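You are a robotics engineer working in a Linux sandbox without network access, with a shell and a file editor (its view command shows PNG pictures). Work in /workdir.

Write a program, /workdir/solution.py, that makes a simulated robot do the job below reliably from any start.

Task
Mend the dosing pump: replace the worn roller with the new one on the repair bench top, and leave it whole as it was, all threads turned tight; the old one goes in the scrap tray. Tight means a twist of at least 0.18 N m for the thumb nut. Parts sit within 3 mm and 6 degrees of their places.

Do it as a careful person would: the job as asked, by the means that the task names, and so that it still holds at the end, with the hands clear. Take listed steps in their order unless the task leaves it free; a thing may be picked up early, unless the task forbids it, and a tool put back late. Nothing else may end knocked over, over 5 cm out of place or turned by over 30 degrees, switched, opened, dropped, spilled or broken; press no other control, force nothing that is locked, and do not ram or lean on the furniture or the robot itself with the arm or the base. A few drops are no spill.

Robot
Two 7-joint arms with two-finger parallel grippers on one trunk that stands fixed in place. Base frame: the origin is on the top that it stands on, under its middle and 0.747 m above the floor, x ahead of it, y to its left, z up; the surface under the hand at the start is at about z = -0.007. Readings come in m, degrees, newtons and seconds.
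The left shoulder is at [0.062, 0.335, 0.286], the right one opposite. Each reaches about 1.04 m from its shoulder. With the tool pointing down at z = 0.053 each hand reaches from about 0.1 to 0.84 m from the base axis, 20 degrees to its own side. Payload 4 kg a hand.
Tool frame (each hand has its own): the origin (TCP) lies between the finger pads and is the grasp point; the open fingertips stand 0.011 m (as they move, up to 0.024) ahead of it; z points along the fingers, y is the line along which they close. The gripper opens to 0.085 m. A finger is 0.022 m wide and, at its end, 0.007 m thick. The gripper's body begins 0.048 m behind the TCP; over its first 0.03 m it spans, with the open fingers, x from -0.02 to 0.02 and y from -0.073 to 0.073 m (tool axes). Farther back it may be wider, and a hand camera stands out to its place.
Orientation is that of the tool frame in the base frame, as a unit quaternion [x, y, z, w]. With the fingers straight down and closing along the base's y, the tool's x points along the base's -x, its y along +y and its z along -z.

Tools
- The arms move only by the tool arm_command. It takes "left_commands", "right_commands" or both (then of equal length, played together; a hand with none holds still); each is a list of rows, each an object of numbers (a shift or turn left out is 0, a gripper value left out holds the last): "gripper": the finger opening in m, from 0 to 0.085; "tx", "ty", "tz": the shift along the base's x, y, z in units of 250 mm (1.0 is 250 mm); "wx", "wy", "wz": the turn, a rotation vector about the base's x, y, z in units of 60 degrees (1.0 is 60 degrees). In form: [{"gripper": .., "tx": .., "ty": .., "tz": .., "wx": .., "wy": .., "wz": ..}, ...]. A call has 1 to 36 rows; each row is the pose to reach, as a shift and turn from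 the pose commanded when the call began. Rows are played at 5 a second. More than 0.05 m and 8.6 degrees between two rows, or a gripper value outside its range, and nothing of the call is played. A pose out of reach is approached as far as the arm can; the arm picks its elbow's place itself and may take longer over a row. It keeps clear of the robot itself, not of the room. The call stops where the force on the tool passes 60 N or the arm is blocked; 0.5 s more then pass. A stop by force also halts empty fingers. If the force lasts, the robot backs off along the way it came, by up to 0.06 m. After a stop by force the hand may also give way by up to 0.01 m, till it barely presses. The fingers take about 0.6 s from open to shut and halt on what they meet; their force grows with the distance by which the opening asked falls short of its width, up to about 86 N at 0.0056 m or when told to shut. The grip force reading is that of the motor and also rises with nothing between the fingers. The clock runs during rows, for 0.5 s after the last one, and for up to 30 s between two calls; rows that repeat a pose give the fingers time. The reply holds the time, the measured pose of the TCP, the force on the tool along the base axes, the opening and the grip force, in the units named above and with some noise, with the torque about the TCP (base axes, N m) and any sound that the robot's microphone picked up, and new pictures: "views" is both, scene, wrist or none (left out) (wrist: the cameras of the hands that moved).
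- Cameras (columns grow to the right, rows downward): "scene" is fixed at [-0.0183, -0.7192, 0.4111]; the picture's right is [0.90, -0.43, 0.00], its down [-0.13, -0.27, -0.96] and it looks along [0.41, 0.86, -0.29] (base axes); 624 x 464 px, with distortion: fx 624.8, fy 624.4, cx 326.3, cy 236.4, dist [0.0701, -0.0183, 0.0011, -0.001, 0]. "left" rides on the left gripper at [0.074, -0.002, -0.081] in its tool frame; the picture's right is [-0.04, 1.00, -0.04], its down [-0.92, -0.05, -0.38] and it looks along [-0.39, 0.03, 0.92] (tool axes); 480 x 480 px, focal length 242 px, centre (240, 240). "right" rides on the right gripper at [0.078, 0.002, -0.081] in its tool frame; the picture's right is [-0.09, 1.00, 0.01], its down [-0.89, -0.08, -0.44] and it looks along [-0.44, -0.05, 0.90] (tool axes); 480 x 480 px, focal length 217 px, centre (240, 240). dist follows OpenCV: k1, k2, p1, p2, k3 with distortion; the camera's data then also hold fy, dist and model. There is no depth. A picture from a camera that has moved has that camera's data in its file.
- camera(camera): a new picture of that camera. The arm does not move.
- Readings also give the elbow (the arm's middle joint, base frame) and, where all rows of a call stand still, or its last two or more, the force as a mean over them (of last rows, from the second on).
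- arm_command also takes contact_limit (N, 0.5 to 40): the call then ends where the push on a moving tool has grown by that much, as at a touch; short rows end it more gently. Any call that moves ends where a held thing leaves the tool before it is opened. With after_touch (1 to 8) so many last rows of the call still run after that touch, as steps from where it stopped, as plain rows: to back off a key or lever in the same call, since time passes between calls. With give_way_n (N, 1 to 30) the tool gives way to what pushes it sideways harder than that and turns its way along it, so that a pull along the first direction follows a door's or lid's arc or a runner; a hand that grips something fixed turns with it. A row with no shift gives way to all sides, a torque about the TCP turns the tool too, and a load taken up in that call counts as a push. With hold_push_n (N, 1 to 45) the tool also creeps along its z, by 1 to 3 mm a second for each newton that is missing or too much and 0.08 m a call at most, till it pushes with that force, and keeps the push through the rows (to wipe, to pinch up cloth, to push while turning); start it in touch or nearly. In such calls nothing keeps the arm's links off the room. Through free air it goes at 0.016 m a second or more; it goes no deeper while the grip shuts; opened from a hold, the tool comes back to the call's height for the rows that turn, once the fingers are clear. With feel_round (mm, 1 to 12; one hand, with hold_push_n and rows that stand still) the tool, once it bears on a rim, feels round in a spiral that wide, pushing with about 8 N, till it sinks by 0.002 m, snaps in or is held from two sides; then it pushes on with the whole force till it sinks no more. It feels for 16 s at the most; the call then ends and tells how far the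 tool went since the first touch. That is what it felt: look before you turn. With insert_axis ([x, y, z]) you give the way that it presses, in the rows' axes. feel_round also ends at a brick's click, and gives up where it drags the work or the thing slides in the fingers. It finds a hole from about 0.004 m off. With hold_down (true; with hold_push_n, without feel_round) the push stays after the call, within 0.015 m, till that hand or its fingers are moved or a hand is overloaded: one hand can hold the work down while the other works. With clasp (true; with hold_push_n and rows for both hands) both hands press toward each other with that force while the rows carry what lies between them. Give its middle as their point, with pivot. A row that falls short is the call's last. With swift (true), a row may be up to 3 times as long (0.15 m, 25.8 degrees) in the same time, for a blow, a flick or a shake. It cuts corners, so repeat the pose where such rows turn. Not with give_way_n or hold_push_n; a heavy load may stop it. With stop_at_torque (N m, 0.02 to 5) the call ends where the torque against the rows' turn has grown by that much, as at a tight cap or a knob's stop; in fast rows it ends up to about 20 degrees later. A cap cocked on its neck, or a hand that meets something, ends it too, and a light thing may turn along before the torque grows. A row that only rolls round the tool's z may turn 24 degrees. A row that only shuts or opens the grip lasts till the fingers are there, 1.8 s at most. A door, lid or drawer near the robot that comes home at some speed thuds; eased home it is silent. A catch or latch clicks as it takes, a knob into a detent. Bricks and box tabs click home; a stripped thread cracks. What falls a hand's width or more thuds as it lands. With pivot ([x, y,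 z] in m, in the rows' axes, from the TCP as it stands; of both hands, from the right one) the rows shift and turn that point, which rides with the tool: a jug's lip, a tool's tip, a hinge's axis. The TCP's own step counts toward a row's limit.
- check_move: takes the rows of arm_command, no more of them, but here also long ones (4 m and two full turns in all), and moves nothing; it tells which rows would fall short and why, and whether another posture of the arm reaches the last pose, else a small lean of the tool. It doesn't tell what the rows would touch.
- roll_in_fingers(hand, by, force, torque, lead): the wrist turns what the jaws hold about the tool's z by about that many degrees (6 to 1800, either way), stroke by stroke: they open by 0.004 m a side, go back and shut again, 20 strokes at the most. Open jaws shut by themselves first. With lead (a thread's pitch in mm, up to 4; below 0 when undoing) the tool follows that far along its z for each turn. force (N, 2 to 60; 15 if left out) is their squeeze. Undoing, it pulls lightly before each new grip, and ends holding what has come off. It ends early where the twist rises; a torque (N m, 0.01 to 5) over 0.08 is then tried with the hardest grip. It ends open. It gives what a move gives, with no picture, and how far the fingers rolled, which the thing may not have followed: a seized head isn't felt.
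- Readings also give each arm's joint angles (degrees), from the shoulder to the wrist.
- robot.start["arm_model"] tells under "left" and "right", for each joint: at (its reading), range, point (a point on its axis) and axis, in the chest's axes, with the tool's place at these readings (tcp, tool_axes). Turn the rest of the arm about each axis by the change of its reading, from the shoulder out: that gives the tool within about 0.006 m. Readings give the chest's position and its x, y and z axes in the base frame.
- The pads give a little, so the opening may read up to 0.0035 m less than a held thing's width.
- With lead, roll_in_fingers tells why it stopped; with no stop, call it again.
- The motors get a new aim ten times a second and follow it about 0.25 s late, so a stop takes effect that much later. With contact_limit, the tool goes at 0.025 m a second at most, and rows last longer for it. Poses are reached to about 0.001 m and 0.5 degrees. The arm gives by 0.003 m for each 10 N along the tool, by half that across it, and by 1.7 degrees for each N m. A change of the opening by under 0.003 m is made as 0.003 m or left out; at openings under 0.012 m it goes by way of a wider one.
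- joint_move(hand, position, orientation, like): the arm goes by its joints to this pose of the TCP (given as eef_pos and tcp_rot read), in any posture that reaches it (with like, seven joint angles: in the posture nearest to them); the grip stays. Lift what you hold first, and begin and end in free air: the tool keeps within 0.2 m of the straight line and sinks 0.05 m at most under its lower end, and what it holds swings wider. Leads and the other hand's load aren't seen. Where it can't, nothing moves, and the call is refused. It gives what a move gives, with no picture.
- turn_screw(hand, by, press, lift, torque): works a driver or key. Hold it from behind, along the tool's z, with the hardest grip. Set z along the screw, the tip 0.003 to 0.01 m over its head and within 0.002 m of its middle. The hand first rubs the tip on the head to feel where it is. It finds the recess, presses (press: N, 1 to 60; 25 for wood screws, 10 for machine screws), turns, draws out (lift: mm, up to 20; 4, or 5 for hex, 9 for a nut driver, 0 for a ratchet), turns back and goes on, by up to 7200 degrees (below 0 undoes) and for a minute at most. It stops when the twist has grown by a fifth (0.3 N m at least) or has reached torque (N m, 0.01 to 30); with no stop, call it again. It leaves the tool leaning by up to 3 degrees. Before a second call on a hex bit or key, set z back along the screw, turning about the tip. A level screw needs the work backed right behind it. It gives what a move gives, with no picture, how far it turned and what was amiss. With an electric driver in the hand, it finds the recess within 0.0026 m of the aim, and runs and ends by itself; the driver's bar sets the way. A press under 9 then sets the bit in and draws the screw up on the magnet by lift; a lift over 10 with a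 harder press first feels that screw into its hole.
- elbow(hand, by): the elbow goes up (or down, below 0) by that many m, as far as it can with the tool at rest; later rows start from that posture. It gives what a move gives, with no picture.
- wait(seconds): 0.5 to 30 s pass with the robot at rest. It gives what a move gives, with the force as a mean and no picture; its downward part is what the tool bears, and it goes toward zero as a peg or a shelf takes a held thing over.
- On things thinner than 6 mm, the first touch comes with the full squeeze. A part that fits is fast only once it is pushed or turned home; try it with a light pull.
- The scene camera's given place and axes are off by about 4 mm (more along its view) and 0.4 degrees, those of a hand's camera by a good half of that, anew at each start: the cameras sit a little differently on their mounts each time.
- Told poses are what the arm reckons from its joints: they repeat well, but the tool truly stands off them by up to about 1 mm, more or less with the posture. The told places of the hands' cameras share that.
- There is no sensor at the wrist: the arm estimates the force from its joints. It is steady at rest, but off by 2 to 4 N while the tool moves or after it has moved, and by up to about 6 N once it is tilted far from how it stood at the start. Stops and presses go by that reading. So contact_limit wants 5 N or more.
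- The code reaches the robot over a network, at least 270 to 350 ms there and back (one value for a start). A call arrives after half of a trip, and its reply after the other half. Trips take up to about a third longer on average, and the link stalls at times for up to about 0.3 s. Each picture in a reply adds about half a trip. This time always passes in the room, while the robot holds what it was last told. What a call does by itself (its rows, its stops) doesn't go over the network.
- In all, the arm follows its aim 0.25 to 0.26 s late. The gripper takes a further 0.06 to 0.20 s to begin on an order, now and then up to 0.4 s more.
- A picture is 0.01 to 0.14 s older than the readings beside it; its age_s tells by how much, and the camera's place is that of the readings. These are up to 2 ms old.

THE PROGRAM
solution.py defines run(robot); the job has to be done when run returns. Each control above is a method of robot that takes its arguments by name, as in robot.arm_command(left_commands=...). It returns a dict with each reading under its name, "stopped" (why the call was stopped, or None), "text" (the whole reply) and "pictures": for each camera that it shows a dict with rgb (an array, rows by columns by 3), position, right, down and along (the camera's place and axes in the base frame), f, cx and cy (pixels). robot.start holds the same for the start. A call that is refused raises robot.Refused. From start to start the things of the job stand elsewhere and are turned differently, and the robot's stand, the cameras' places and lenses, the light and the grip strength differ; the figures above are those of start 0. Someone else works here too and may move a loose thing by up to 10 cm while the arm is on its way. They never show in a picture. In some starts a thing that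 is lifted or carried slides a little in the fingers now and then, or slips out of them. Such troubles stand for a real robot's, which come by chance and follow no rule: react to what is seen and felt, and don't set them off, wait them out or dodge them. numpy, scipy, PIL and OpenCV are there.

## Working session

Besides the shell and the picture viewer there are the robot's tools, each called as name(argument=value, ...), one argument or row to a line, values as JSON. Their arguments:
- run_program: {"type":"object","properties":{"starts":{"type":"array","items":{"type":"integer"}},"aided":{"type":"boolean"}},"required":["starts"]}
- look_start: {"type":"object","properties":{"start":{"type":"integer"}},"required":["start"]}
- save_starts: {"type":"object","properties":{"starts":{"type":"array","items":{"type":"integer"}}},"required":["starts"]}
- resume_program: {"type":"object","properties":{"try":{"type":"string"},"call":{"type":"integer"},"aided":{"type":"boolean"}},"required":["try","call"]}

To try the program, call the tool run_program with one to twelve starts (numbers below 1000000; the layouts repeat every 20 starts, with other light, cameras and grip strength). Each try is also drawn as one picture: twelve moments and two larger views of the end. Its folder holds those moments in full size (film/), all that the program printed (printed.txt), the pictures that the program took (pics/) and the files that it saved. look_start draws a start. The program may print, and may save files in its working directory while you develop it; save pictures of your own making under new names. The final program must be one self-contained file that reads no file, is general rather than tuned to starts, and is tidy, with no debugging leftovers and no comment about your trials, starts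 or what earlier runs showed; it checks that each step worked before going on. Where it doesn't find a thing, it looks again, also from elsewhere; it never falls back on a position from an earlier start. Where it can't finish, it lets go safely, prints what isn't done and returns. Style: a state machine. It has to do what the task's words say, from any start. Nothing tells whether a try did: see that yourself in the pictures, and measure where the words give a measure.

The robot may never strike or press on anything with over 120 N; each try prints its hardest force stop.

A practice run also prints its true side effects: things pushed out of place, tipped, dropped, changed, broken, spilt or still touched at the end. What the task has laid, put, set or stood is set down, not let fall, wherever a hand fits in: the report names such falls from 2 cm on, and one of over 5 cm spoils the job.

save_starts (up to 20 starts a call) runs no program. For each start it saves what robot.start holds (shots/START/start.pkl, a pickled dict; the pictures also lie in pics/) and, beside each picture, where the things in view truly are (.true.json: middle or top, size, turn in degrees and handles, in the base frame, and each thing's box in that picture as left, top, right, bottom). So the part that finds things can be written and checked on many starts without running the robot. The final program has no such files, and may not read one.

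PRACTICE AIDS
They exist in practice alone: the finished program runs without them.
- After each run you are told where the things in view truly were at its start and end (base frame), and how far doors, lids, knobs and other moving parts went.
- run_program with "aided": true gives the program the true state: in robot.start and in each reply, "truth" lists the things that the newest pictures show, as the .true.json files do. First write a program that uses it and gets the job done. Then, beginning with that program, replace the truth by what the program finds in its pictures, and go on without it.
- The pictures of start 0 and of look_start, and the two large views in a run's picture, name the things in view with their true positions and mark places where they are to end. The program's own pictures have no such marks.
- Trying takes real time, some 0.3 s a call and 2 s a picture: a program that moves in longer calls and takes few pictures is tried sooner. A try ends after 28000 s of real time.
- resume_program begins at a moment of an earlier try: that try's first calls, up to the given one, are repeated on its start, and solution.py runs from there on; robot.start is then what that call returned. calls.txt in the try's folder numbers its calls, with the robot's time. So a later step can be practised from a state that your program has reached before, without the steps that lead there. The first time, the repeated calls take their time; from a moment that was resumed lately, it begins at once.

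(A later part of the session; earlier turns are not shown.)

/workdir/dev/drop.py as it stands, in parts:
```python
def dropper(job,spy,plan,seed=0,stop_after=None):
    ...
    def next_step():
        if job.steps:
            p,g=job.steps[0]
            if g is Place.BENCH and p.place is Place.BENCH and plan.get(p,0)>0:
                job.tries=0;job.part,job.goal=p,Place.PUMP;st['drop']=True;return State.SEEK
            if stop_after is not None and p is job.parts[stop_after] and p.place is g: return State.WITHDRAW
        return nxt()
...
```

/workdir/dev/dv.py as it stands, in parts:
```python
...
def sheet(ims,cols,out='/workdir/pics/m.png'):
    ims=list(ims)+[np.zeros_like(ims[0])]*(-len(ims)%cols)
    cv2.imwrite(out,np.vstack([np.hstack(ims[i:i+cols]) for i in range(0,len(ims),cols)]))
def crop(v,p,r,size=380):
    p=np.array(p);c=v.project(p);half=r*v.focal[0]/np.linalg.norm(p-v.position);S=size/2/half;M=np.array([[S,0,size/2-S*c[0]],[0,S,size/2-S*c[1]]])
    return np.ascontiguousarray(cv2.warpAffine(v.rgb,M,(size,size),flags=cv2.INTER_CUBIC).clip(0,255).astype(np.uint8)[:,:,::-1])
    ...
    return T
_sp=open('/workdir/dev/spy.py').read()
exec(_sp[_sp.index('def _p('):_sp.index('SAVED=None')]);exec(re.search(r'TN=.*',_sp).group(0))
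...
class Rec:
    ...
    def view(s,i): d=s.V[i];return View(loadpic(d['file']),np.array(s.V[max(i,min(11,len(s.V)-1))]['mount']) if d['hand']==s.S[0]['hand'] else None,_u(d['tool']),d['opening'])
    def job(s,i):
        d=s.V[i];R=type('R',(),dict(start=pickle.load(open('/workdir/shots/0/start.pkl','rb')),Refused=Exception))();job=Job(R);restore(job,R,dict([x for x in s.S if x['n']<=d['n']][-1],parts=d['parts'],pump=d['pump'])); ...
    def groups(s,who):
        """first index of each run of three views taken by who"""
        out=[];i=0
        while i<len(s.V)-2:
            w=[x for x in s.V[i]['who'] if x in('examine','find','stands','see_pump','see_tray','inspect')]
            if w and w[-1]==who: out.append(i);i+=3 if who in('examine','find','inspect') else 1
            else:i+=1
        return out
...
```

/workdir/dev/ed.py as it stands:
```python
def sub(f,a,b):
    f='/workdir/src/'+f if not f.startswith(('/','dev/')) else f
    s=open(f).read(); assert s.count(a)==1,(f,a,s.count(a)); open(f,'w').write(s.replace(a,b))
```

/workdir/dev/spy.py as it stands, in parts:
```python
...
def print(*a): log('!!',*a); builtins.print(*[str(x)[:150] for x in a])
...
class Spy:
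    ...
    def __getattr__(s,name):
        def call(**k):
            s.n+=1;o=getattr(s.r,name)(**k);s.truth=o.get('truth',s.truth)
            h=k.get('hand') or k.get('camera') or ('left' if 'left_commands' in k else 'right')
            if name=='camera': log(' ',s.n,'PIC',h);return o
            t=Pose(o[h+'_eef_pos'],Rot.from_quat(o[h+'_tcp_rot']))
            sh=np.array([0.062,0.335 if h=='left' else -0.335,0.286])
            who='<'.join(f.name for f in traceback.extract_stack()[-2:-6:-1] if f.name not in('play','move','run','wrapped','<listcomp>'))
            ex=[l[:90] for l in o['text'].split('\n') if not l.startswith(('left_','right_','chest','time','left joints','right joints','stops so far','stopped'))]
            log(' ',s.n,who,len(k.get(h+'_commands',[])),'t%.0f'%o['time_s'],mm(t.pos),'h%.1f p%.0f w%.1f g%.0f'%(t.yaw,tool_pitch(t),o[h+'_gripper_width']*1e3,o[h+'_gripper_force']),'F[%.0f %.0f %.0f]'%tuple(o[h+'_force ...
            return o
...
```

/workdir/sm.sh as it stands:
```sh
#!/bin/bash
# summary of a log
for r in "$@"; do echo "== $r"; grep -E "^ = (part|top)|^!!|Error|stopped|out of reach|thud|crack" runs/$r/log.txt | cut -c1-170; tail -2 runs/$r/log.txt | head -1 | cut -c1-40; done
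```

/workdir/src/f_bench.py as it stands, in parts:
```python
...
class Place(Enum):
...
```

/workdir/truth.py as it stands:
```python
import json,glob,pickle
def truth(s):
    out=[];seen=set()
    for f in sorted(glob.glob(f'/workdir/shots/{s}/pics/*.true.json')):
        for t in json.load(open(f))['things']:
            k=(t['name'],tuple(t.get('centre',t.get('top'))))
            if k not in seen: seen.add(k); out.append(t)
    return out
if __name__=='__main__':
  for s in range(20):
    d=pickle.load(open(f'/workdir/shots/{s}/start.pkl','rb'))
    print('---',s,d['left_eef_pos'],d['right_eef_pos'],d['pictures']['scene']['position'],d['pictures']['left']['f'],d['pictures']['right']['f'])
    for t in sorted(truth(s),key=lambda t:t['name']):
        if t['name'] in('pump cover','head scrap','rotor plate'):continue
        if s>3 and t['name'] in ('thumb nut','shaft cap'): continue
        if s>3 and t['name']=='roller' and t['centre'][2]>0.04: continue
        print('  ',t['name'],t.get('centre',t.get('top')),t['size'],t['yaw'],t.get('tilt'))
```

```bash
cd /workdir && ./sm.sh 021_start42; grep -c adopt runs/021_start42/log.txt
```

```text
== 021_start42
 = part shaft cap True ASTRAY [220.3 0.2 -6.4] y62.3 t0 ax-66 | true [220.0 0.0] y65.0 t0 z[-0.006, 0.009]
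 = part shaft cap True BENCH [220.4 0.2 -6.4] y62.3 t0 ax-64 | true [220.0 0.0] y65.0 t0 z[-0.006, 0.009]
!! FORCED DROP shaft cap [378.3 -34.0 177.6] from pump 29
 = part shaft cap True ASTRAY [342.2 -34.4 59.4] y90.0 t1 ax-9 | true [342.0 -35.0] y75.0 t0 z[0.06, 0.074]
 = part shaft cap True ASTRAY [220.1 -0.4 -6.4] y18.1 t0 ax-54 | true [220.0 0.0] y6.0 t0 z[-0.006, 0.009]
 = part shaft cap True BENCH [220.2 -0.3 -6.4] y18.1 t0 ax-66 | true [220.0 0.0] y6.0 t0 z[-0.006, 0.009]
!! FORCED DROP shaft cap [407.3 -34.1 177.4] from pump 0
 = part shaft cap True ASTRAY [511.8 -66.3 -6.0] y90.0 t0 ax-2 
 = part shaft cap True BENCH [511.5 -66.1 -6.3] y90.0 t0 ax-46 
!! FORCED DROP shaft cap [432.9 -43.8 178.0] from pump 27
 = part shaft cap True ASTRAY [496.9 -124.3 -6.5] y90.0 t0 ax-63 | true [497.0 -124.0] y-82.0 t0 z[-0.006, 0.009]
 = part shaft cap True BENCH [497.0 -124.2 -6.4] y90.0 t0 ax-51 | true [497.0 -124.0] y-82.0 t0 z[-0.006, 0.009]
!! FORCED DROP shaft cap [407.1 -34.7 177.5] from pump 0
  255 travel<look 36 t779 [165.0 316.2 314.4] h-139.1 p40 w84.8 g0 F[0 1 0] T0.33 q134,-0,163,119,-7,100,170 e-2 stopped in row 9 (left hand): the arm was blocked (arm ne
!! SEEK: the left arm stopped on its way: stopped in row 9 (left hand): the arm was blocked (arm near the robot's body); the commanded pose is now the measured one
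  266 travel<look 36 t814 [166.9 318.6 322.2] h-131.4 p40 w84.8 g0 F[-0 1 -0] T0.29 q131,1,166,119,-9,101,168 e-2  left hand out of reach, approached as far as the arm ca
  271 travel<look 36 t838 [165.7 294.2 313.9] h-141.0 p40 w84.8 g0 F[1 1 -1] T0.14 q144,0,168,120,-10,99,167 e-2  left hand out of reach, approached as far as the arm can
 = part shaft cap True ASTRAY [67.2 275.6 -6.2] y90.0 t0 ax-27 
  276 travel<look 36 t862 [0.6 228.6 286.5] h-10.4 p30 w84.8 g0 F[2 -0 -2] T0.21 q8,8,-151,125,18,88,-155 e4  left hand out of reach, approached as far as the arm can: ro
 = part shaft cap True BENCH [67.4 275.7 -6.4] y90.0 t0 ax-36 
  281 travel<straddle 36 t885 [163.6 304.7 317.4] h-138.6 p40 w84.8 g0 F[1 0 -0] T0.10 q138,1,167,120,-9,100,169 e-2  left hand out of reach, approached as far as the arm
  285 travel<straddle 8 t909 [97.1 233.9 329.5] h178.6 p55 w84.8 g0 F[1 -0 0] T0.01 q14,100,-169,120,19,103,5 e35  left hand out of reach, approached as far as the arm ca
!! PICK_UP: the left arm stopped on its way: out of reach
  288 travel<look 36 t914 [97.8 234.5 329.6] h-179.0 p55 w84.8 g0 F[0 1 2] T0.47 q17,100,-174,120,19,104,-1 e34  left hand out of reach, approached as far as the arm can:
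 = part shaft cap True BENCH [66.8 275.3 -6.4] y90.0 t0 ax-23 
  293 travel<straddle 36 t936 [164.7 305.2 318.0] h-138.1 p40 w84.8 g0 F[1 1 -1] T0.16 q140,1,168,119,-9,100,168 e-2  left hand out of reach, approached as far as the arm
  297 travel<straddle 8 t959 [98.3 229.2 330.2] h-179.6 p55 w84.8 g0 F[-0 1 1] T0.32 q-3,94,-150,119,17,97,28 e41  left hand out of reach, approached as far as the arm ca
!! PICK_UP: the left arm stopped on its way: out of reach
  300 travel<look 36 t963 [98.4 229.5 329.7] h-179.6 p55 w84.8 g0 F[1 0 1] T0.29 q-3,94,-150,119,17,97,28 e40  left hand out of reach, approached as far as the arm can: r
 = part shaft cap True BENCH [67.1 275.3 -6.4] y90.0 t0 ax-22 | true [67.0 276.0] y-78.0 t180 z[-0.006, 0.009]
  305 travel<straddle 36 t984 [165.8 305.3 314.8] h-143.1 p39 w84.8 g0 F[1 -0 -0] T0.08 q139,0,164,119,-8,100,169 e-2 stopped in row 10 (left hand): the arm was blocked (
!! PICK_UP: the left arm stopped on its way: stopped in row 10 (left hand): the arm was blocked (arm near the robot's body); the commanded pose is now the measured one
  308 travel<look 36 t989 [166.1 305.5 325.6] h-143.3 p40 w84.8 g0 F[0 1 1] T0.19 q137,1,162,118,-8,102,169 e-2 stopped in row 3 (left hand): the arm was blocked (arm nea
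!! SEEK: the left arm stopped on its way: stopped in row 3 (left hand): the arm was blocked (arm near the robot's body); the commanded pose is now the measured one
  309 travel<look 36 t991 [165.7 305.5 323.2] h-143.3 p40 w84.8 g0 F[1 0 -1] T0.28 q136,1,161,118,-8,102,169 e-2 stopped in row 2 (left hand): the arm was blocked (arm ne
!! SEEK: the left arm stopped on its way: stopped in row 2 (left hand): the arm was blocked (arm near the robot's body); the commanded pose is now the measured one
  310 travel<look 36 t992 [165.8 305.4 322.5] h-143.2 p40 w84.8 g0 F[1 -1 0] T0.21 q136,0,160,118,-8,101,169 e-2 stopped in row 2 (left hand): the arm was blocked (arm ne
!! SEEK: the left arm stopped on its way: stopped in row 2 (left hand): the arm was blocked (arm near the robot's body); the commanded pose is now the measured one
  311 travel<look 36 t994 [165.8 305.4 322.5] h-143.2 p40 w84.8 g0 F[2 0 1] T0.34 q135,1,160,118,-8,101,169 e-2 stopped in row 3 (left hand): the arm was blocked (arm nea
!! SEEK: the left arm stopped on its way: stopped in row 3 (left hand): the arm was blocked (arm near the robot's body); the commanded pose is now the measured one
  312 travel<look 36 t996 [165.8 305.4 322.5] h-143.2 p40 w84.8 g0 F[1 1 0] T0.12 q135,1,159,118,-8,101,169 e-2 stopped in row 3 (left hand): the arm was blocked (arm nea
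!! SEEK: the left arm stopped on its way: stopped in row 3 (left hand): the arm was blocked (arm near the robot's body); the commanded pose is now the measured one
  313 travel<look 36 t998 [165.8 305.4 322.5] h-143.2 p40 w84.8 g0 F[1 1 0] T0.20 q134,1,159,118,-8,101,169 e-2 stopped in row 2 (left hand): the arm was blocked (arm nea
!! SEEK: the left arm stopped on its way: stopped in row 2 (left hand): the arm was blocked (arm near the robot's body); the commanded pose is now the measured one
  314 travel<look 36 t1000 [166.3 305.3 321.7] h-143.2 p40 w84.8 g0 F[1 0 1] T0.28 q134,1,158,118,-8,101,169 e-2 stopped in row 3 (left hand): the arm was blocked (arm ne
!! SEEK: the left arm stopped on its way: stopped in row 3 (left hand): the arm was blocked (arm near the robot's body); the commanded pose is now the measured one
  315 travel<look 36 t1002 [166.3 305.3 321.7] h-143.2 p40 w84.8 g0 F[2 1 0] T0.23 q133,1,158,118,-8,101,169 e-2 stopped in row 2 (left hand): the arm was blocked (arm ne
!! SEEK: the left arm stopped on its way: stopped in row 2 (left hand): the arm was blocked (arm near the robot's body); the commanded pose is now the measured one
  316 travel<look 36 t1004 [166.3 305.3 321.7] h-143.2 p40 w84.8 g0 F[1 1 0] T0.18 q133,1,158,118,-8,101,169 e-2 stopped in row 3 (left hand): the arm was blocked (arm ne
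!! SEEK: the left arm stopped on its way: stopped in row 3 (left hand): the arm was blocked (arm near the robot's body); the commanded pose is now the measured one
  317 travel<look 36 t1006 [166.3 305.3 321.7] h-143.2 p40 w84.8 g0 F[1 1 0] T0.20 q133,1,158,118,-8,101,169 e-2 stopped in row 2 (left hand): the arm was blocked (arm ne
!! SEEK: the left arm stopped on its way: stopped in row 2 (left hand): the arm was blocked (arm near the robot's body); the commanded pose is now the measured one
  318 travel<look 36 t1007 [166.3 305.3 321.7] h-143.2 p40 w84.8 g0 F[1 1 0] T0.18 q133,1,158,118,-8,101,169 e-2 stopped in row 2 (left hand): the arm was blocked (arm ne
!! SEEK: the left arm stopped on its way: stopped in row 2 (left hand): the arm was blocked (arm near the robot's body); the commanded pose is now the measured one
  319 travel<look 36 t1009 [166.3 305.3 321.6] h-143.2 p40 w84.8 g0 F[1 1 -0] T0.19 q132,1,157,118,-8,101,169 e-2 stopped in row 2 (left hand): the arm was blocked (arm n
!! SEEK: the left arm stopped on its way: stopped in row 2 (left hand): the arm was blocked (arm near the robot's body); the commanded pose is now the measured one
  320 travel<look 36 t1011 [166.3 305.3 321.6] h-143.2 p40 w84.8 g0 F[1 1 -0] T0.17 q132,1,157,118,-8,101,169 e-2 stopped in row 2 (left hand): the arm was blocked (arm n
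!! SEEK: the left arm stopped on its way: stopped in row 2 (left hand): the arm was blocked (arm near the robot's body); the commanded pose is now the measured one
  321 travel<look 36 t1013 [166.3 305.3 321.6] h-143.2 p40 w84.8 g0 F[1 0 -0] T0.17 q132,1,157,118,-8,101,169 e-2 stopped in row 2 (left hand): the arm was blocked (arm n
!! SEEK: the left arm stopped on its way: stopped in row 2 (left hand): the arm was blocked (arm near the robot's body); the commanded pose is now the measured one
  322 travel<look 36 t1014 [166.3 305.4 321.5] h-143.2 p40 w84.8 g0 F[1 0 -1] T0.18 q132,1,157,118,-8,101,169 e-2 stopped in row 2 (left hand): the arm was blocked (arm n
!! SEEK: the left arm stopped on its way: stopped in row 2 (left hand): the arm was blocked (arm near the robot's body); the commanded pose is now the measured one
  323 travel<look 36 t1016 [166.3 305.4 321.5] h-143.2 p40 w84.8 g0 F[1 0 -0] T0.28 q132,1,156,118,-8,101,169 e-2 stopped in row 2 (left hand): the arm was blocked (arm n
!! SEEK: the left arm stopped on its way: stopped in row 2 (left hand): the arm was blocked (arm near the robot's body); the commanded pose is now the measured one
  324 travel<look 36 t1018 [166.3 305.3 321.5] h-143.2 p40 w84.8 g0 F[1 0 -1] T0.30 q132,1,156,118,-8,101,169 e-2 stopped in row 2 (left hand): the arm was blocked (arm n
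!! SEEK: the left arm stopped on its way: stopped in row 2 (left hand): the arm was blocked (arm near the robot's body); the commanded pose is now the measured one
  325 travel<look 36 t1020 [166.3 305.3 321.5] h-143.2 p40 w84.8 g0 F[1 0 -1] T0.33 q132,1,156,118,-8,101,169 e-2 stopped in row 2 (left hand): the arm was blocked (arm n
!! SEEK: the left arm stopped on its way: stopped in row 2 (left hand): the arm was blocked (arm near the robot's body); the commanded pose is now the measured one
  326 travel<look 36 t1021 [166.3 305.3 321.4] h-143.2 p40 w84.8 g0 F[1 -0 -1] T0.28 q131,1,156,118,-8,101,169 e-2 stopped in row 2 (left hand): the arm was blocked (arm 
!! SEEK: the left arm stopped on its way: stopped in row 2 (left hand): the arm was blocked (arm near the robot's body); the commanded pose is now the measured one
  327 travel<look 36 t1023 [166.3 305.3 321.4] h-143.2 p40 w84.8 g0 F[1 0 -0] T0.37 q131,1,156,118,-8,101,169 e-2 stopped in row 2 (left hand): the arm was blocked (arm n
!! SEEK: the left arm stopped on its way: stopped in row 2 (left hand): the arm was blocked (arm near the robot's body); the commanded pose is now the measured one
  328 travel<look 36 t1025 [166.3 305.4 321.4] h-143.2 p40 w84.8 g0 F[0 0 -0] T0.28 q131,1,156,118,-8,101,169 e-2 stopped in row 2 (left hand): the arm was blocked (arm n
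!! SEEK: the left arm stopped on its way: stopped in row 2 (left hand): the arm was blocked (arm near the robot's body); the commanded pose is now the measured one
  329 travel<look 36 t1026 [166.3 305.4 321.3] h-143.2 p40 w84.8 g0 F[0 1 -0] T0.31 q131,1,156,118,-8,101,169 e-2 stopped in row 2 (left hand): the arm was blocked (arm n
!! SEEK: the left arm stopped on its way: stopped in row 2 (left hand): the arm was blocked (arm near the robot's body); the commanded pose is now the measured one
  330 travel<look 36 t1028 [166.3 305.4 321.3] h-143.2 p40 w84.8 g0 F[-1 0 0] T0.33 q131,1,156,118,-8,101,169 e-2 stopped in row 2 (left hand): the arm was blocked (arm n
!! SEEK: the left arm stopped on its way: stopped in row 2 (left hand): the arm was blocked (arm near the robot's body); the commanded pose is now the measured one
  331 travel<look 36 t1030 [166.3 305.4 321.3] h-143.2 p40 w84.8 g0 F[-1 1 0] T0.31 q130,1,155,118,-8,101,169 e-2 stopped in row 2 (left hand): the arm was blocked (arm n
!! SEEK: the left arm stopped on its way: stopped in row 2 (left hand): the arm was blocked (arm near the robot's body); the commanded pose is now the measured one
  332 travel<look 36 t1032 [166.3 305.4 321.2] h-143.2 p40 w84.8 g0 F[-1 1 -0] T0.25 q130,1,155,118,-8,101,169 e-2 stopped in row 2 (left hand): the arm was blocked (arm 
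!! SEEK: the left arm stopped on its way: stopped in row 2 (left hand): the arm was blocked (arm near the robot's body); the commanded pose is now the measured one
  333 travel<look 36 t1034 [166.3 305.4 321.2] h-143.2 p40 w84.8 g0 F[-1 1 0] T0.25 q130,1,155,118,-8,101,169 e-2 stopped in row 2 (left hand): the arm was blocked (arm n
!! SEEK: the left arm stopped on its way: stopped in row 2 (left hand): the arm was blocked (arm near the robot's body); the commanded pose is now the measured one
  334 travel<look 36 t1035 [166.3 305.4 321.2] h-143.2 p40 w84.8 g0 F[-1 1 0] T0.24 q130,1,155,118,-8,101,169 e-2 stopped in row 2 (left hand): the arm was blocked (arm n
!! SEEK: the left arm stopped on its way: stopped in row 2 (left hand): the arm was blocked (arm near the robot's body); the commanded pose is now the measured one
  335 travel<look 36 t1037 [166.3 305.4 321.2] h-143.2 p40 w84.8 g0 F[-1 1 0] T0.13 q130,1,155,118,-8,101,169 e-2 stopped in row 2 (left hand): the arm was blocked (arm n
!! SEEK: the left arm stopped on its way: stopped in row 2 (left hand): the arm was blocked (arm near the robot's body); the commanded pose is now the measured one
  336 travel<look 36 t1039 [166.3 305.4 321.2] h-143.2 p40 w84.8 g0 F[-1 -0 0] T0.06 q130,1,155,118,-8,101,169 e-2 stopped in row 2 (left hand): the arm was blocked (arm 
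!! SEEK: the left arm stopped on its way: stopped in row 2 (left hand): the arm was blocked (arm near the robot's body); the commanded pose is now the measured one
  337 travel<look 36 t1040 [166.3 305.4 321.2] h-143.2 p40 w84.8 g0 F[-1 0 0] T0.06 q130,1,155,118,-8,101,169 e-2 stopped in row 2 (left hand): the arm was blocked (arm n
!! SEEK: the left arm stopped on its way: stopped in row 2 (left hand): the arm was blocked (arm near the robot's body); the commanded pose is now the measured one
  338 travel<look 36 t1042 [165.9 305.7 321.1] h-143.2 p40 w84.8 g0 F[-1 0 0] T0.09 q130,1,155,118,-8,101,169 e-2 stopped in row 2 (left hand): the arm was blocked (arm n
!! SEEK: the left arm stopped on its way: stopped in row 2 (left hand): the arm was blocked (arm near the robot's body); the commanded pose is now the measured one
  339 travel<look 36 t1044 [165.9 305.7 321.1] h-143.2 p40 w84.8 g0 F[-1 -0 0] T0.08 q130,1,155,118,-8,101,169 e-2 stopped in row 2 (left hand): the arm was blocked (arm 
!! SEEK: the left arm stopped on its way: stopped in row 2 (left hand): the arm was blocked (arm near the robot's body); the commanded pose is now the measured one
  340 travel<look 36 t1046 [165.9 305.7 321.1] h-143.2 p40 w84.8 g0 F[-1 0 0] T0.08 q130,1,155,118,-8,101,169 e-2 stopped in row 2 (left hand): the arm was blocked (arm n
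!! SEEK: the left arm stopped on its way: stopped in row 2 (left hand): the arm was blocked (arm near the robot's body); the commanded pose is now the measured one
  341 travel<look 36 t1048 [165.9 305.7 321.1] h-143.2 p40 w84.8 g0 F[-1 0 0] T0.09 q130,1,155,118,-8,101,169 e-2 stopped in row 2 (left hand): the arm was blocked (arm n
!! SEEK: the left arm stopped on its way: stopped in row 2 (left hand): the arm was blocked (arm near the robot's body); the commanded pose is now the measured one
< truncated lines 102-25543 >
...nded pose is now the measured one
  13063 travel<look 36 t25274 [165.9 305.7 320.8] h-143.2 p40 w84.8 g0 F[2 1 2] T-0.14 q129,1,154,118,-8,101,169 e-2 stopped in row 2 (left hand): the arm was blocked (ar
!! SEEK: the left arm stopped on its way: stopped in row 2 (left hand): the arm was blocked (arm near the robot's body); the commanded pose is now the measured one
  13064 travel<look 36 t25276 [165.9 305.7 320.8] h-143.2 p40 w84.8 g0 F[2 0 2] T-0.13 q129,1,154,118,-8,101,169 e-2 stopped in row 2 (left hand): the arm was blocked (ar
!! SEEK: the left arm stopped on its way: stopped in row 2 (left hand): the arm was blocked (arm near the robot's body); the commanded pose is now the measured one
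  13065 travel<look 36 t25278 [165.9 305.7 320.8] h-143.2 p40 w84.8 g0 F[2 1 2] T-0.15 q129,1,154,118,-8,101,169 e-2 stopped in row 2 (left hand): the arm was blocked (ar
!! SEEK: the left arm stopped on its way: stopped in row 2 (left hand): the arm was blocked (arm near the robot's body); the commanded pose is now the measured one
  13066 travel<look 36 t25280 [165.9 305.7 320.8] h-143.2 p40 w84.8 g0 F[2 1 2] T-0.14 q129,1,154,118,-8,101,169 e-2 stopped in row 2 (left hand): the arm was blocked (ar
!! SEEK: the left arm stopped on its way: stopped in row 2 (left hand): the arm was blocked (arm near the robot's body); the commanded pose is now the measured one
  13067 travel<look 36 t25282 [165.9 305.7 320.8] h-143.2 p40 w84.8 g0 F[2 1 2] T-0.14 q129,1,154,118,-8,101,169 e-2 stopped in row 2 (left hand): the arm was blocked (ar
!! SEEK: the left arm stopped on its way: stopped in row 2 (left hand): the arm was blocked (arm near the robot's body); the commanded pose is now the measured one
  13068 travel<look 36 t25284 [165.9 305.7 320.8] h-143.2 p40 w84.8 g0 F[2 1 2] T-0.12 q129,1,154,118,-8,101,169 e-2 stopped in row 2 (left hand): the arm was blocked (ar
!! SEEK: the left arm stopped on its way: stopped in row 2 (left hand): the arm was blocked (arm near the robot's body); the commanded pose is now the measured one
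  13069 travel<look 36 t25286 [165.9 305.7 320.8] h-143.2 p40 w84.8 g0 F[2 1 2] T-0.13 q129,1,154,118,-8,101,169 e-2 stopped in row 2 (left hand): the arm was blocked (ar
!! SEEK: the left arm stopped on its way: stopped in row 2 (left hand): the arm was blocked (arm near the robot's body); the commanded pose is now the measured one
  13070 travel<look 36 t25288 [165.9 305.7 320.8] h-143.2 p40 w84.8 g0 F[1 1 2] T-0.13 q129,1,154,118,-8,101,169 e-2 stopped in row 2 (left hand): the arm was blocked (ar
!! SEEK: the left arm stopped on its way: stopped in row 2 (left hand): the arm was blocked (arm near the robot's body); the commanded pose is now the measured one
  13071 travel<look 36 t25290 [165.9 305.7 320.8] h-143.2 p40 w84.8 g0 F[2 1 2] T-0.14 q129,1,154,118,-8,101,169 e-2 stopped in row 2 (left hand): the arm was blocked (ar
!! SEEK: the left arm stopped on its way: stopped in row 2 (left hand): the arm was blocked (arm near the robot's body); the commanded pose is now the measured one
  13072 travel<look 36 t25291 [165.9 305.7 320.8] h-143.2 p40 w84.8 g0 F[2 1 2] T-0.13 q129,1,154,118,-8,101,169 e-2 stopped in row 2 (left hand): the arm was blocked (ar
!! SEEK: the left arm stopped on its way: stopped in row 2 (left hand): the arm was blocked (arm near the robot's body); the commanded pose is now the measured one
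  13073 travel<look 36 t25293 [165.9 305.7 320.8] h-143.2 p40 w84.8 g0 F[1 1 2] T-0.13 q129,1,154,118,-8,101,169 e-2 stopped in row 2 (left hand): the arm was blocked (ar
!! SEEK: the left arm stopped on its way: stopped in row 2 (left hand): the arm was blocked (arm near the robot's body); the commanded pose is now the measured one
  13074 travel<look 36 t25295 [165.9 305.7 320.8] h-143.2 p40 w84.8 g0 F[2 0 2] T-0.14 q129,1,154,118,-8,101,169 e-2 stopped in row 2 (left hand): the arm was blocked (ar
!! SEEK: the left arm stopped on its way: stopped in row 2 (left hand): the arm was blocked (arm near the robot's body); the commanded pose is now the measured one
  13075 travel<look 36 t25297 [165.9 305.7 320.8] h-143.2 p40 w84.8 g0 F[1 1 2] T-0.13 q129,1,154,118,-8,101,169 e-2 stopped in row 2 (left hand): the arm was blocked (ar
!! SEEK: the left arm stopped on its way: stopped in row 2 (left hand): the arm was blocked (arm near the robot's body); the commanded pose is now the measured one
  13076 travel<look 36 t25299 [165.9 305.7 320.8] h-143.2 p40 w84.8 g0 F[2 1 2] T-0.11 q129,1,154,118,-8,101,169 e-2 stopped in row 2 (left hand): the arm was blocked (ar
!! SEEK: the left arm stopped on its way: stopped in row 2 (left hand): the arm was blocked (arm near the robot's body); the commanded pose is now the measured one
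  13077 travel<look 36 t25301 [165.9 305.7 320.8] h-143.2 p40 w84.8 g0 F[1 1 2] T-0.14 q129,1,154,118,-8,101,169 e-2 stopped in row 2 (left hand): the arm was blocked (ar
!! SEEK: the left arm stopped on its way: stopped in row 2 (left hand): the arm was blocked (arm near the robot's body); the commanded pose is now the measured one
  13078 travel<look 36 t25303 [165.9 305.7 320.8] h-143.2 p40 w84.8 g0 F[1 0 2] T-0.16 q129,1,154,118,-8,101,169 e-2 stopped in row 2 (left hand): the arm was blocked (ar
!! SEEK: the left arm stopped on its way: stopped in row 2 (left hand): the arm was blocked (arm near the robot's body); the commanded pose is now the measured one
  13079 travel<look 36 t25305 [165.9 305.7 320.8] h-143.2 p40 w84.8 g0 F[1 1 2] T-0.11 q129,1,154,118,-8,101,169 e-2 stopped in row 2 (left hand): the arm was blocked (ar
!! SEEK: the left arm stopped on its way: stopped in row 2 (left hand): the arm was blocked (arm near the robot's body); the commanded pose is now the measured one
  13080 travel<look 36 t25307 [165.9 305.7 320.8] h-143.2 p40 w84.8 g0 F[1 0 2] T-0.13 q129,1,154,118,-8,101,169 e-2 stopped in row 2 (left hand): the arm was blocked (ar
!! SEEK: the left arm stopped on its way: stopped in row 2 (left hand): the arm was blocked (arm near the robot's body); the commanded pose is now the measured one
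  13081 travel<look 36 t25309 [165.9 305.7 320.8] h-143.2 p40 w84.8 g0 F[1 1 2] T-0.14 q129,1,154,118,-8,101,169 e-2 stopped in row 2 (left hand): the arm was blocked (ar
!! SEEK: the left arm stopped on its way: stopped in row 2 (left hand): the arm was blocked (arm near the robot's body); the commanded pose is now the measured one
  13082 travel<look 36 t25310 [165.9 305.7 320.8] h-143.2 p40 w84.8 g0 F[1 0 2] T-0.13 q129,1,154,118,-8,101,169 e-2 stopped in row 2 (left hand): the arm was blocked (ar
!! SEEK: the left arm stopped on its way: stopped in row 2 (left hand): the arm was blocked (arm near the robot's body); the commanded pose is now the measured one
  13083 travel<look 36 t25312 [165.9 305.7 320.8] h-143.2 p40 w84.8 g0 F[1 0 2] T-0.15 q129,1,154,118,-8,101,169 e-2 stopped in row 2 (left hand): the arm was blocked (ar
!! SEEK: the left arm stopped on its way: stopped in row 2 (left hand): the arm was blocked (arm near the robot's body); the commanded pose is now the measured one
  13084 travel<look 36 t25314 [165.9 305.7 320.8] h-143.2 p40 w84.8 g0 F[1 0 2] T-0.14 q129,1,154,118,-8,101,169 e-2 stopped in row 2 (left hand): the arm was blocked (ar
!! SEEK: the left arm stopped on its way: stopped in row 2 (left hand): the arm was blocked (arm near the robot's body); the commanded pose is now the measured one
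  13085 travel<look 36 t25316 [165.9 305.7 320.8] h-143.2 p40 w84.8 g0 F[1 0 2] T-0.13 q129,1,154,118,-8,101,169 e-2 stopped in row 2 (left hand): the arm was blocked (ar
!! SEEK: the left arm stopped on its way: stopped in row 2 (left hand): the arm was blocked (arm near the robot's body); the commanded pose is now the measured one
  13086 travel<look 36 t25318 [165.9 305.7 320.8] h-143.2 p40 w84.8 g0 F[1 0 2] T-0.15 q129,1,154,118,-8,101,169 e-2 stopped in row 2 (left hand): the arm was blocked (ar
!! SEEK: the left arm stopped on its way: stopped in row 2 (left hand): the arm was blocked (arm near the robot's body); the commanded pose is now the measured one
  13087 travel<look 36 t25320 [165.9 305.7 320.8] h-143.2 p40 w84.8 g0 F[1 0 2] T-0.15 q129,1,154,118,-8,101,169 e-2 stopped in row 2 (left hand): the arm was blocked (ar
!! SEEK: the left arm stopped on its way: stopped in row 2 (left hand): the arm was blocked (arm near the robot's body); the commanded pose is now the measured one
  13088 travel<look 36 t25322 [165.9 305.7 320.8] h-143.2 p40 w84.8 g0 F[1 0 2] T-0.15 q129,1,154,118,-8,101,169 e-2 stopped in row 2 (left hand): the arm was blocked (ar
!! SEEK: the left arm stopped on its way: stopped in row 2 (left hand): the arm was blocked (arm near the robot's body); the commanded pose is now the measured one
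  13089 travel<look 36 t25324 [165.9 305.7 320.8] h-143.2 p40 w84.8 g0 F[1 0 2] T-0.14 q129,1,154,118,-8,101,169 e-2 stopped in row 2 (left hand): the arm was blocked (ar
!! SEEK: the left arm stopped on its way: stopped in row 2 (left hand): the arm was blocked (arm near the robot's body); the commanded pose is now the measured one
  13090 travel<look 36 t25326 [165.9 305.7 320.8] h-143.2 p40 w84.8 g0 F[2 0 2] T-0.13 q129,1,154,118,-8,101,169 e-2 stopped in row 2 (left hand): the arm was blocked (ar
!! SEEK: the left arm stopped on its way: stopped in row 2 (left hand): the arm was blocked (arm near the robot's body); the commanded pose is now the measured one
  13091 travel<look 36 t25328 [165.9 305.7 320.8] h-143.2 p40 w84.8 g0 F[1 0 2] T-0.13 q129,1,154,118,-8,101,169 e-2 stopped in row 2 (left hand): the arm was blocked (ar
!! SEEK: the left arm stopped on its way: stopped in row 2 (left hand): the arm was blocked (arm near the robot's body); the commanded pose is now the measured one
  13092 travel<look 36 t25330 [165.9 305.7 320.8] h-143.2 p40 w84.8 g0 F[1 0 2] T-0.14 q129,1,154,118,-8,101,169 e-2 stopped in row 2 (left hand): the arm was blocked (ar
!! SEEK: the left arm stopped on its way: stopped in row 2 (left hand): the arm was blocked (arm near the robot's body); the commanded pose is now the measured one
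  13093 travel<look 36 t25332 [165.9 305.7 320.8] h-143.2 p40 w84.8 g0 F[2 0 2] T-0.15 q129,1,154,118,-8,101,169 e-2 stopped in row 2 (left hand): the arm was blocked (ar
!! SEEK: the left arm stopped on its way: stopped in row 2 (left hand): the arm was blocked (arm near the robot's body); the commanded pose is now the measured one
  13094 travel<look 36 t25334 [165.9 305.7 320.8] h-143.2 p40 w84.8 g0 F[2 0 2] T-0.15 q129,1,154,118,-8,101,169 e-2 stopped in row 2 (left hand): the arm was blocked (ar
!! SEEK: the left arm stopped on its way: stopped in row 2 (left hand): the arm was blocked (arm near the robot's body); the commanded pose is now the measured one
  13095 travel<look 36 t25335 [165.9 305.7 320.8] h-143.2 p40 w84.8 g0 F[2 0 2] T-0.15 q129,1,154,118,-8,101,169 e-2 stopped in row 2 (left hand): the arm was blocked (ar
!! SEEK: the left arm stopped on its way: stopped in row 2 (left hand): the arm was blocked (arm near the robot's body); the commanded pose is now the measured one
  13096 travel<look 36 t25337 [165.9 305.7 320.8] h-143.2 p40 w84.8 g0 F[2 1 2] T-0.15 q129,1,154,118,-8,101,169 e-2 stopped in row 2 (left hand): the arm was blocked (ar
!! SEEK: the left arm stopped on its way: stopped in row 2 (left hand): the arm was blocked (arm near the robot's body); the commanded pose is now the measured one
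  13097 travel<look 36 t25339 [165.9 305.7 320.8] h-143.2 p40 w84.8 g0 F[2 0 2] T-0.14 q129,1,154,118,-8,101,169 e-2 stopped in row 2 (left hand): the arm was blocked (ar
!! SEEK: the left arm stopped on its way: stopped in row 2 (left hand): the arm was blocked (arm near the robot's body); the commanded pose is now the measured one
  13098 travel<look 36 t25341 [165.9 305.7 320.8] h-143.2 p40 w84.8 g0 F[2 1 2] T-0.15 q129,1,154,118,-8,101,169 e-2 stopped in row 2 (left hand): the arm was blocked (ar
!! SEEK: the left arm stopped on its way: stopped in row 2 (left hand): the arm was blocked (arm near the robot's body); the commanded pose is now the measured one
  13099 travel<look 36 t25343 [165.9 305.7 320.8] h-143.2 p40 w84.8 g0 F[1 1 2] T-0.12 q129,1,154,118,-8,101,169 e-2 stopped in row 2 (left hand): the arm was blocked (ar
!! SEEK: the left arm stopped on its way: stopped in row 2 (left hand): the arm was blocked (arm near the robot's body); the commanded pose is now the measured one
  13100 travel<look 36 t25345 [165.9 305.7 320.8] h-143.2 p40 w84.8 g0 F[1 1 2] T-0.13 q129,1,154,118,-8,101,169 e-2 stopped in row 2 (left hand): the arm was blocked (ar
!! SEEK: the left arm stopped on its way: stopped in row 2 (left hand): the arm was blocked (arm near the robot's body); the commanded pose is now the measured one
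  13101 travel<look 36 t25347 [165.9 305.7 320.8] h-143.2 p40 w84.8 g0 F[2 1 2] T-0.15 q129,1,154,118,-8,101,169 e-2 stopped in row 2 (left hand): the arm was blocked (ar
!! SEEK: the left arm stopped on its way: stopped in row 2 (left hand): the arm was blocked (arm near the robot's body); the commanded pose is now the measured one
  13102 travel<look 36 t25349 [165.9 305.7 320.8] h-143.2 p40 w84.8 g0 F[2 1 2] T-0.14 q129,1,154,118,-8,101,169 e-2 stopped in row 2 (left hand): the arm was blocked (ar
!! SEEK: the left arm stopped on its way: stopped in row 2 (left hand): the arm was blocked (arm near the robot's body); the commanded pose is now the measured one
  13103 travel<look 36 t25351 [165.9 305.7 320.8] h-143.2 p40 w84.8 g0 F[1 0 2] T-0.13 q129,1,154,118,-8,101,169 e-2 stopped in row 2 (left hand): the arm was blocked (ar
!! SEEK: the left arm stopped on its way: stopped in row 2 (left hand): the arm was blocked (arm near the robot's body); the commanded pose is now the measured one
  13104 travel<look 36 t25353 [165.9 305.7 320.8] h-143.2 p40 w84.8 g0 F[2 1 2] T-0.13 q129,1,154,118,-8,101,169 e-2 stopped in row 2 (left hand): the arm was blocked (ar
!! SEEK: the left arm stopped on its way: stopped in row 2 (left hand): the arm was blocked (arm near the robot's body); the commanded pose is now the measured one
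  13105 travel<look 36 t25355 [165.9 305.7 320.8] h-143.2 p40 w84.8 g0 F[1 1 2] T-0.14 q129,1,154,118,-8,101,169 e-2 stopped in row 2 (left hand): the arm was blocked (ar
!! SEEK: the left arm stopped on its way: stopped in row 2 (left hand): the arm was blocked (arm near the robot's body); the commanded pose is now the measured one
  13106 travel<look 36 t25356 [165.9 305.7 320.8] h-143.2 p40 w84.8 g0 F[2 1 2] T-0.14 q129,1,154,118,-8,101,169 e-2 stopped in row 2 (left hand): the arm was blocked (ar
!! SEEK: the left arm stopped on its way: stopped in row 2 (left hand): the arm was blocked (arm near the robot's body); the commanded pose is now the measured one
!! SEEK: the left arm stopped on its way
7
```

```bash
cd /workdir && head -520 runs/021_start42/log.txt > /tmp/l && mv /tmp/l runs/021_start42/log.txt; pgrep -af python | head -5; cat > /tmp/e.py <<'EOF'
exec(open('/workdir/dev/ed.py').read())
sub('dev/spy.py',"            s.n+=1;o=","            if time.time()-_T0>4000 or s.n>1000: raise SystemExit('practice cap')\n            s.n+=1;o=")
sub('dev/drop.py',"if g is Place.BENCH and p.place is Place.BENCH and plan.get(p,0)>0:\n                job.tries=0;","if g is Place.BENCH and p.place is Place.BENCH and plan.get(p,0)>0:\n                job.tries*=st['drop'];")
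EOF
python3 /tmp/e.py; sed -i 's/| cut -c1-170;/| cut -c1-150 | head -${N:-40};/' sm.sh; cat sm.sh
cat > /tmp/t.py <<'EOF'
exec(open('/workdir/dev/dv.py').read())
R=Rec('021_start42');ims=[]
G=R.groups('examine');print(G,[R.V[i]['n'] for i in G])
for i,p in ((G[0],(.342,-.035,.067)),(G[1],(.5118,-.066,.001)),(G[-1],(.067,.276,.001))):
    ims+=[crop(R.view(i+k),p,0.02,150) for k in range(3)]
sheet(ims,9)
EOF
python3 /tmp/t.py
```

```text
#!/bin/bash
# summary of a log
for r in "$@"; do echo "== $r"; grep -E "^ = (part|top)|^!!|Error|stopped|out of reach|thud|crack" runs/$r/log.txt | cut -c1-150 | head -${N:-40}; tail -2 runs/$r/log.txt | head -1 | cut -c1-40; done
[6, 14, 21, 28, 32] [182, 213, 233, 254, 265]
```

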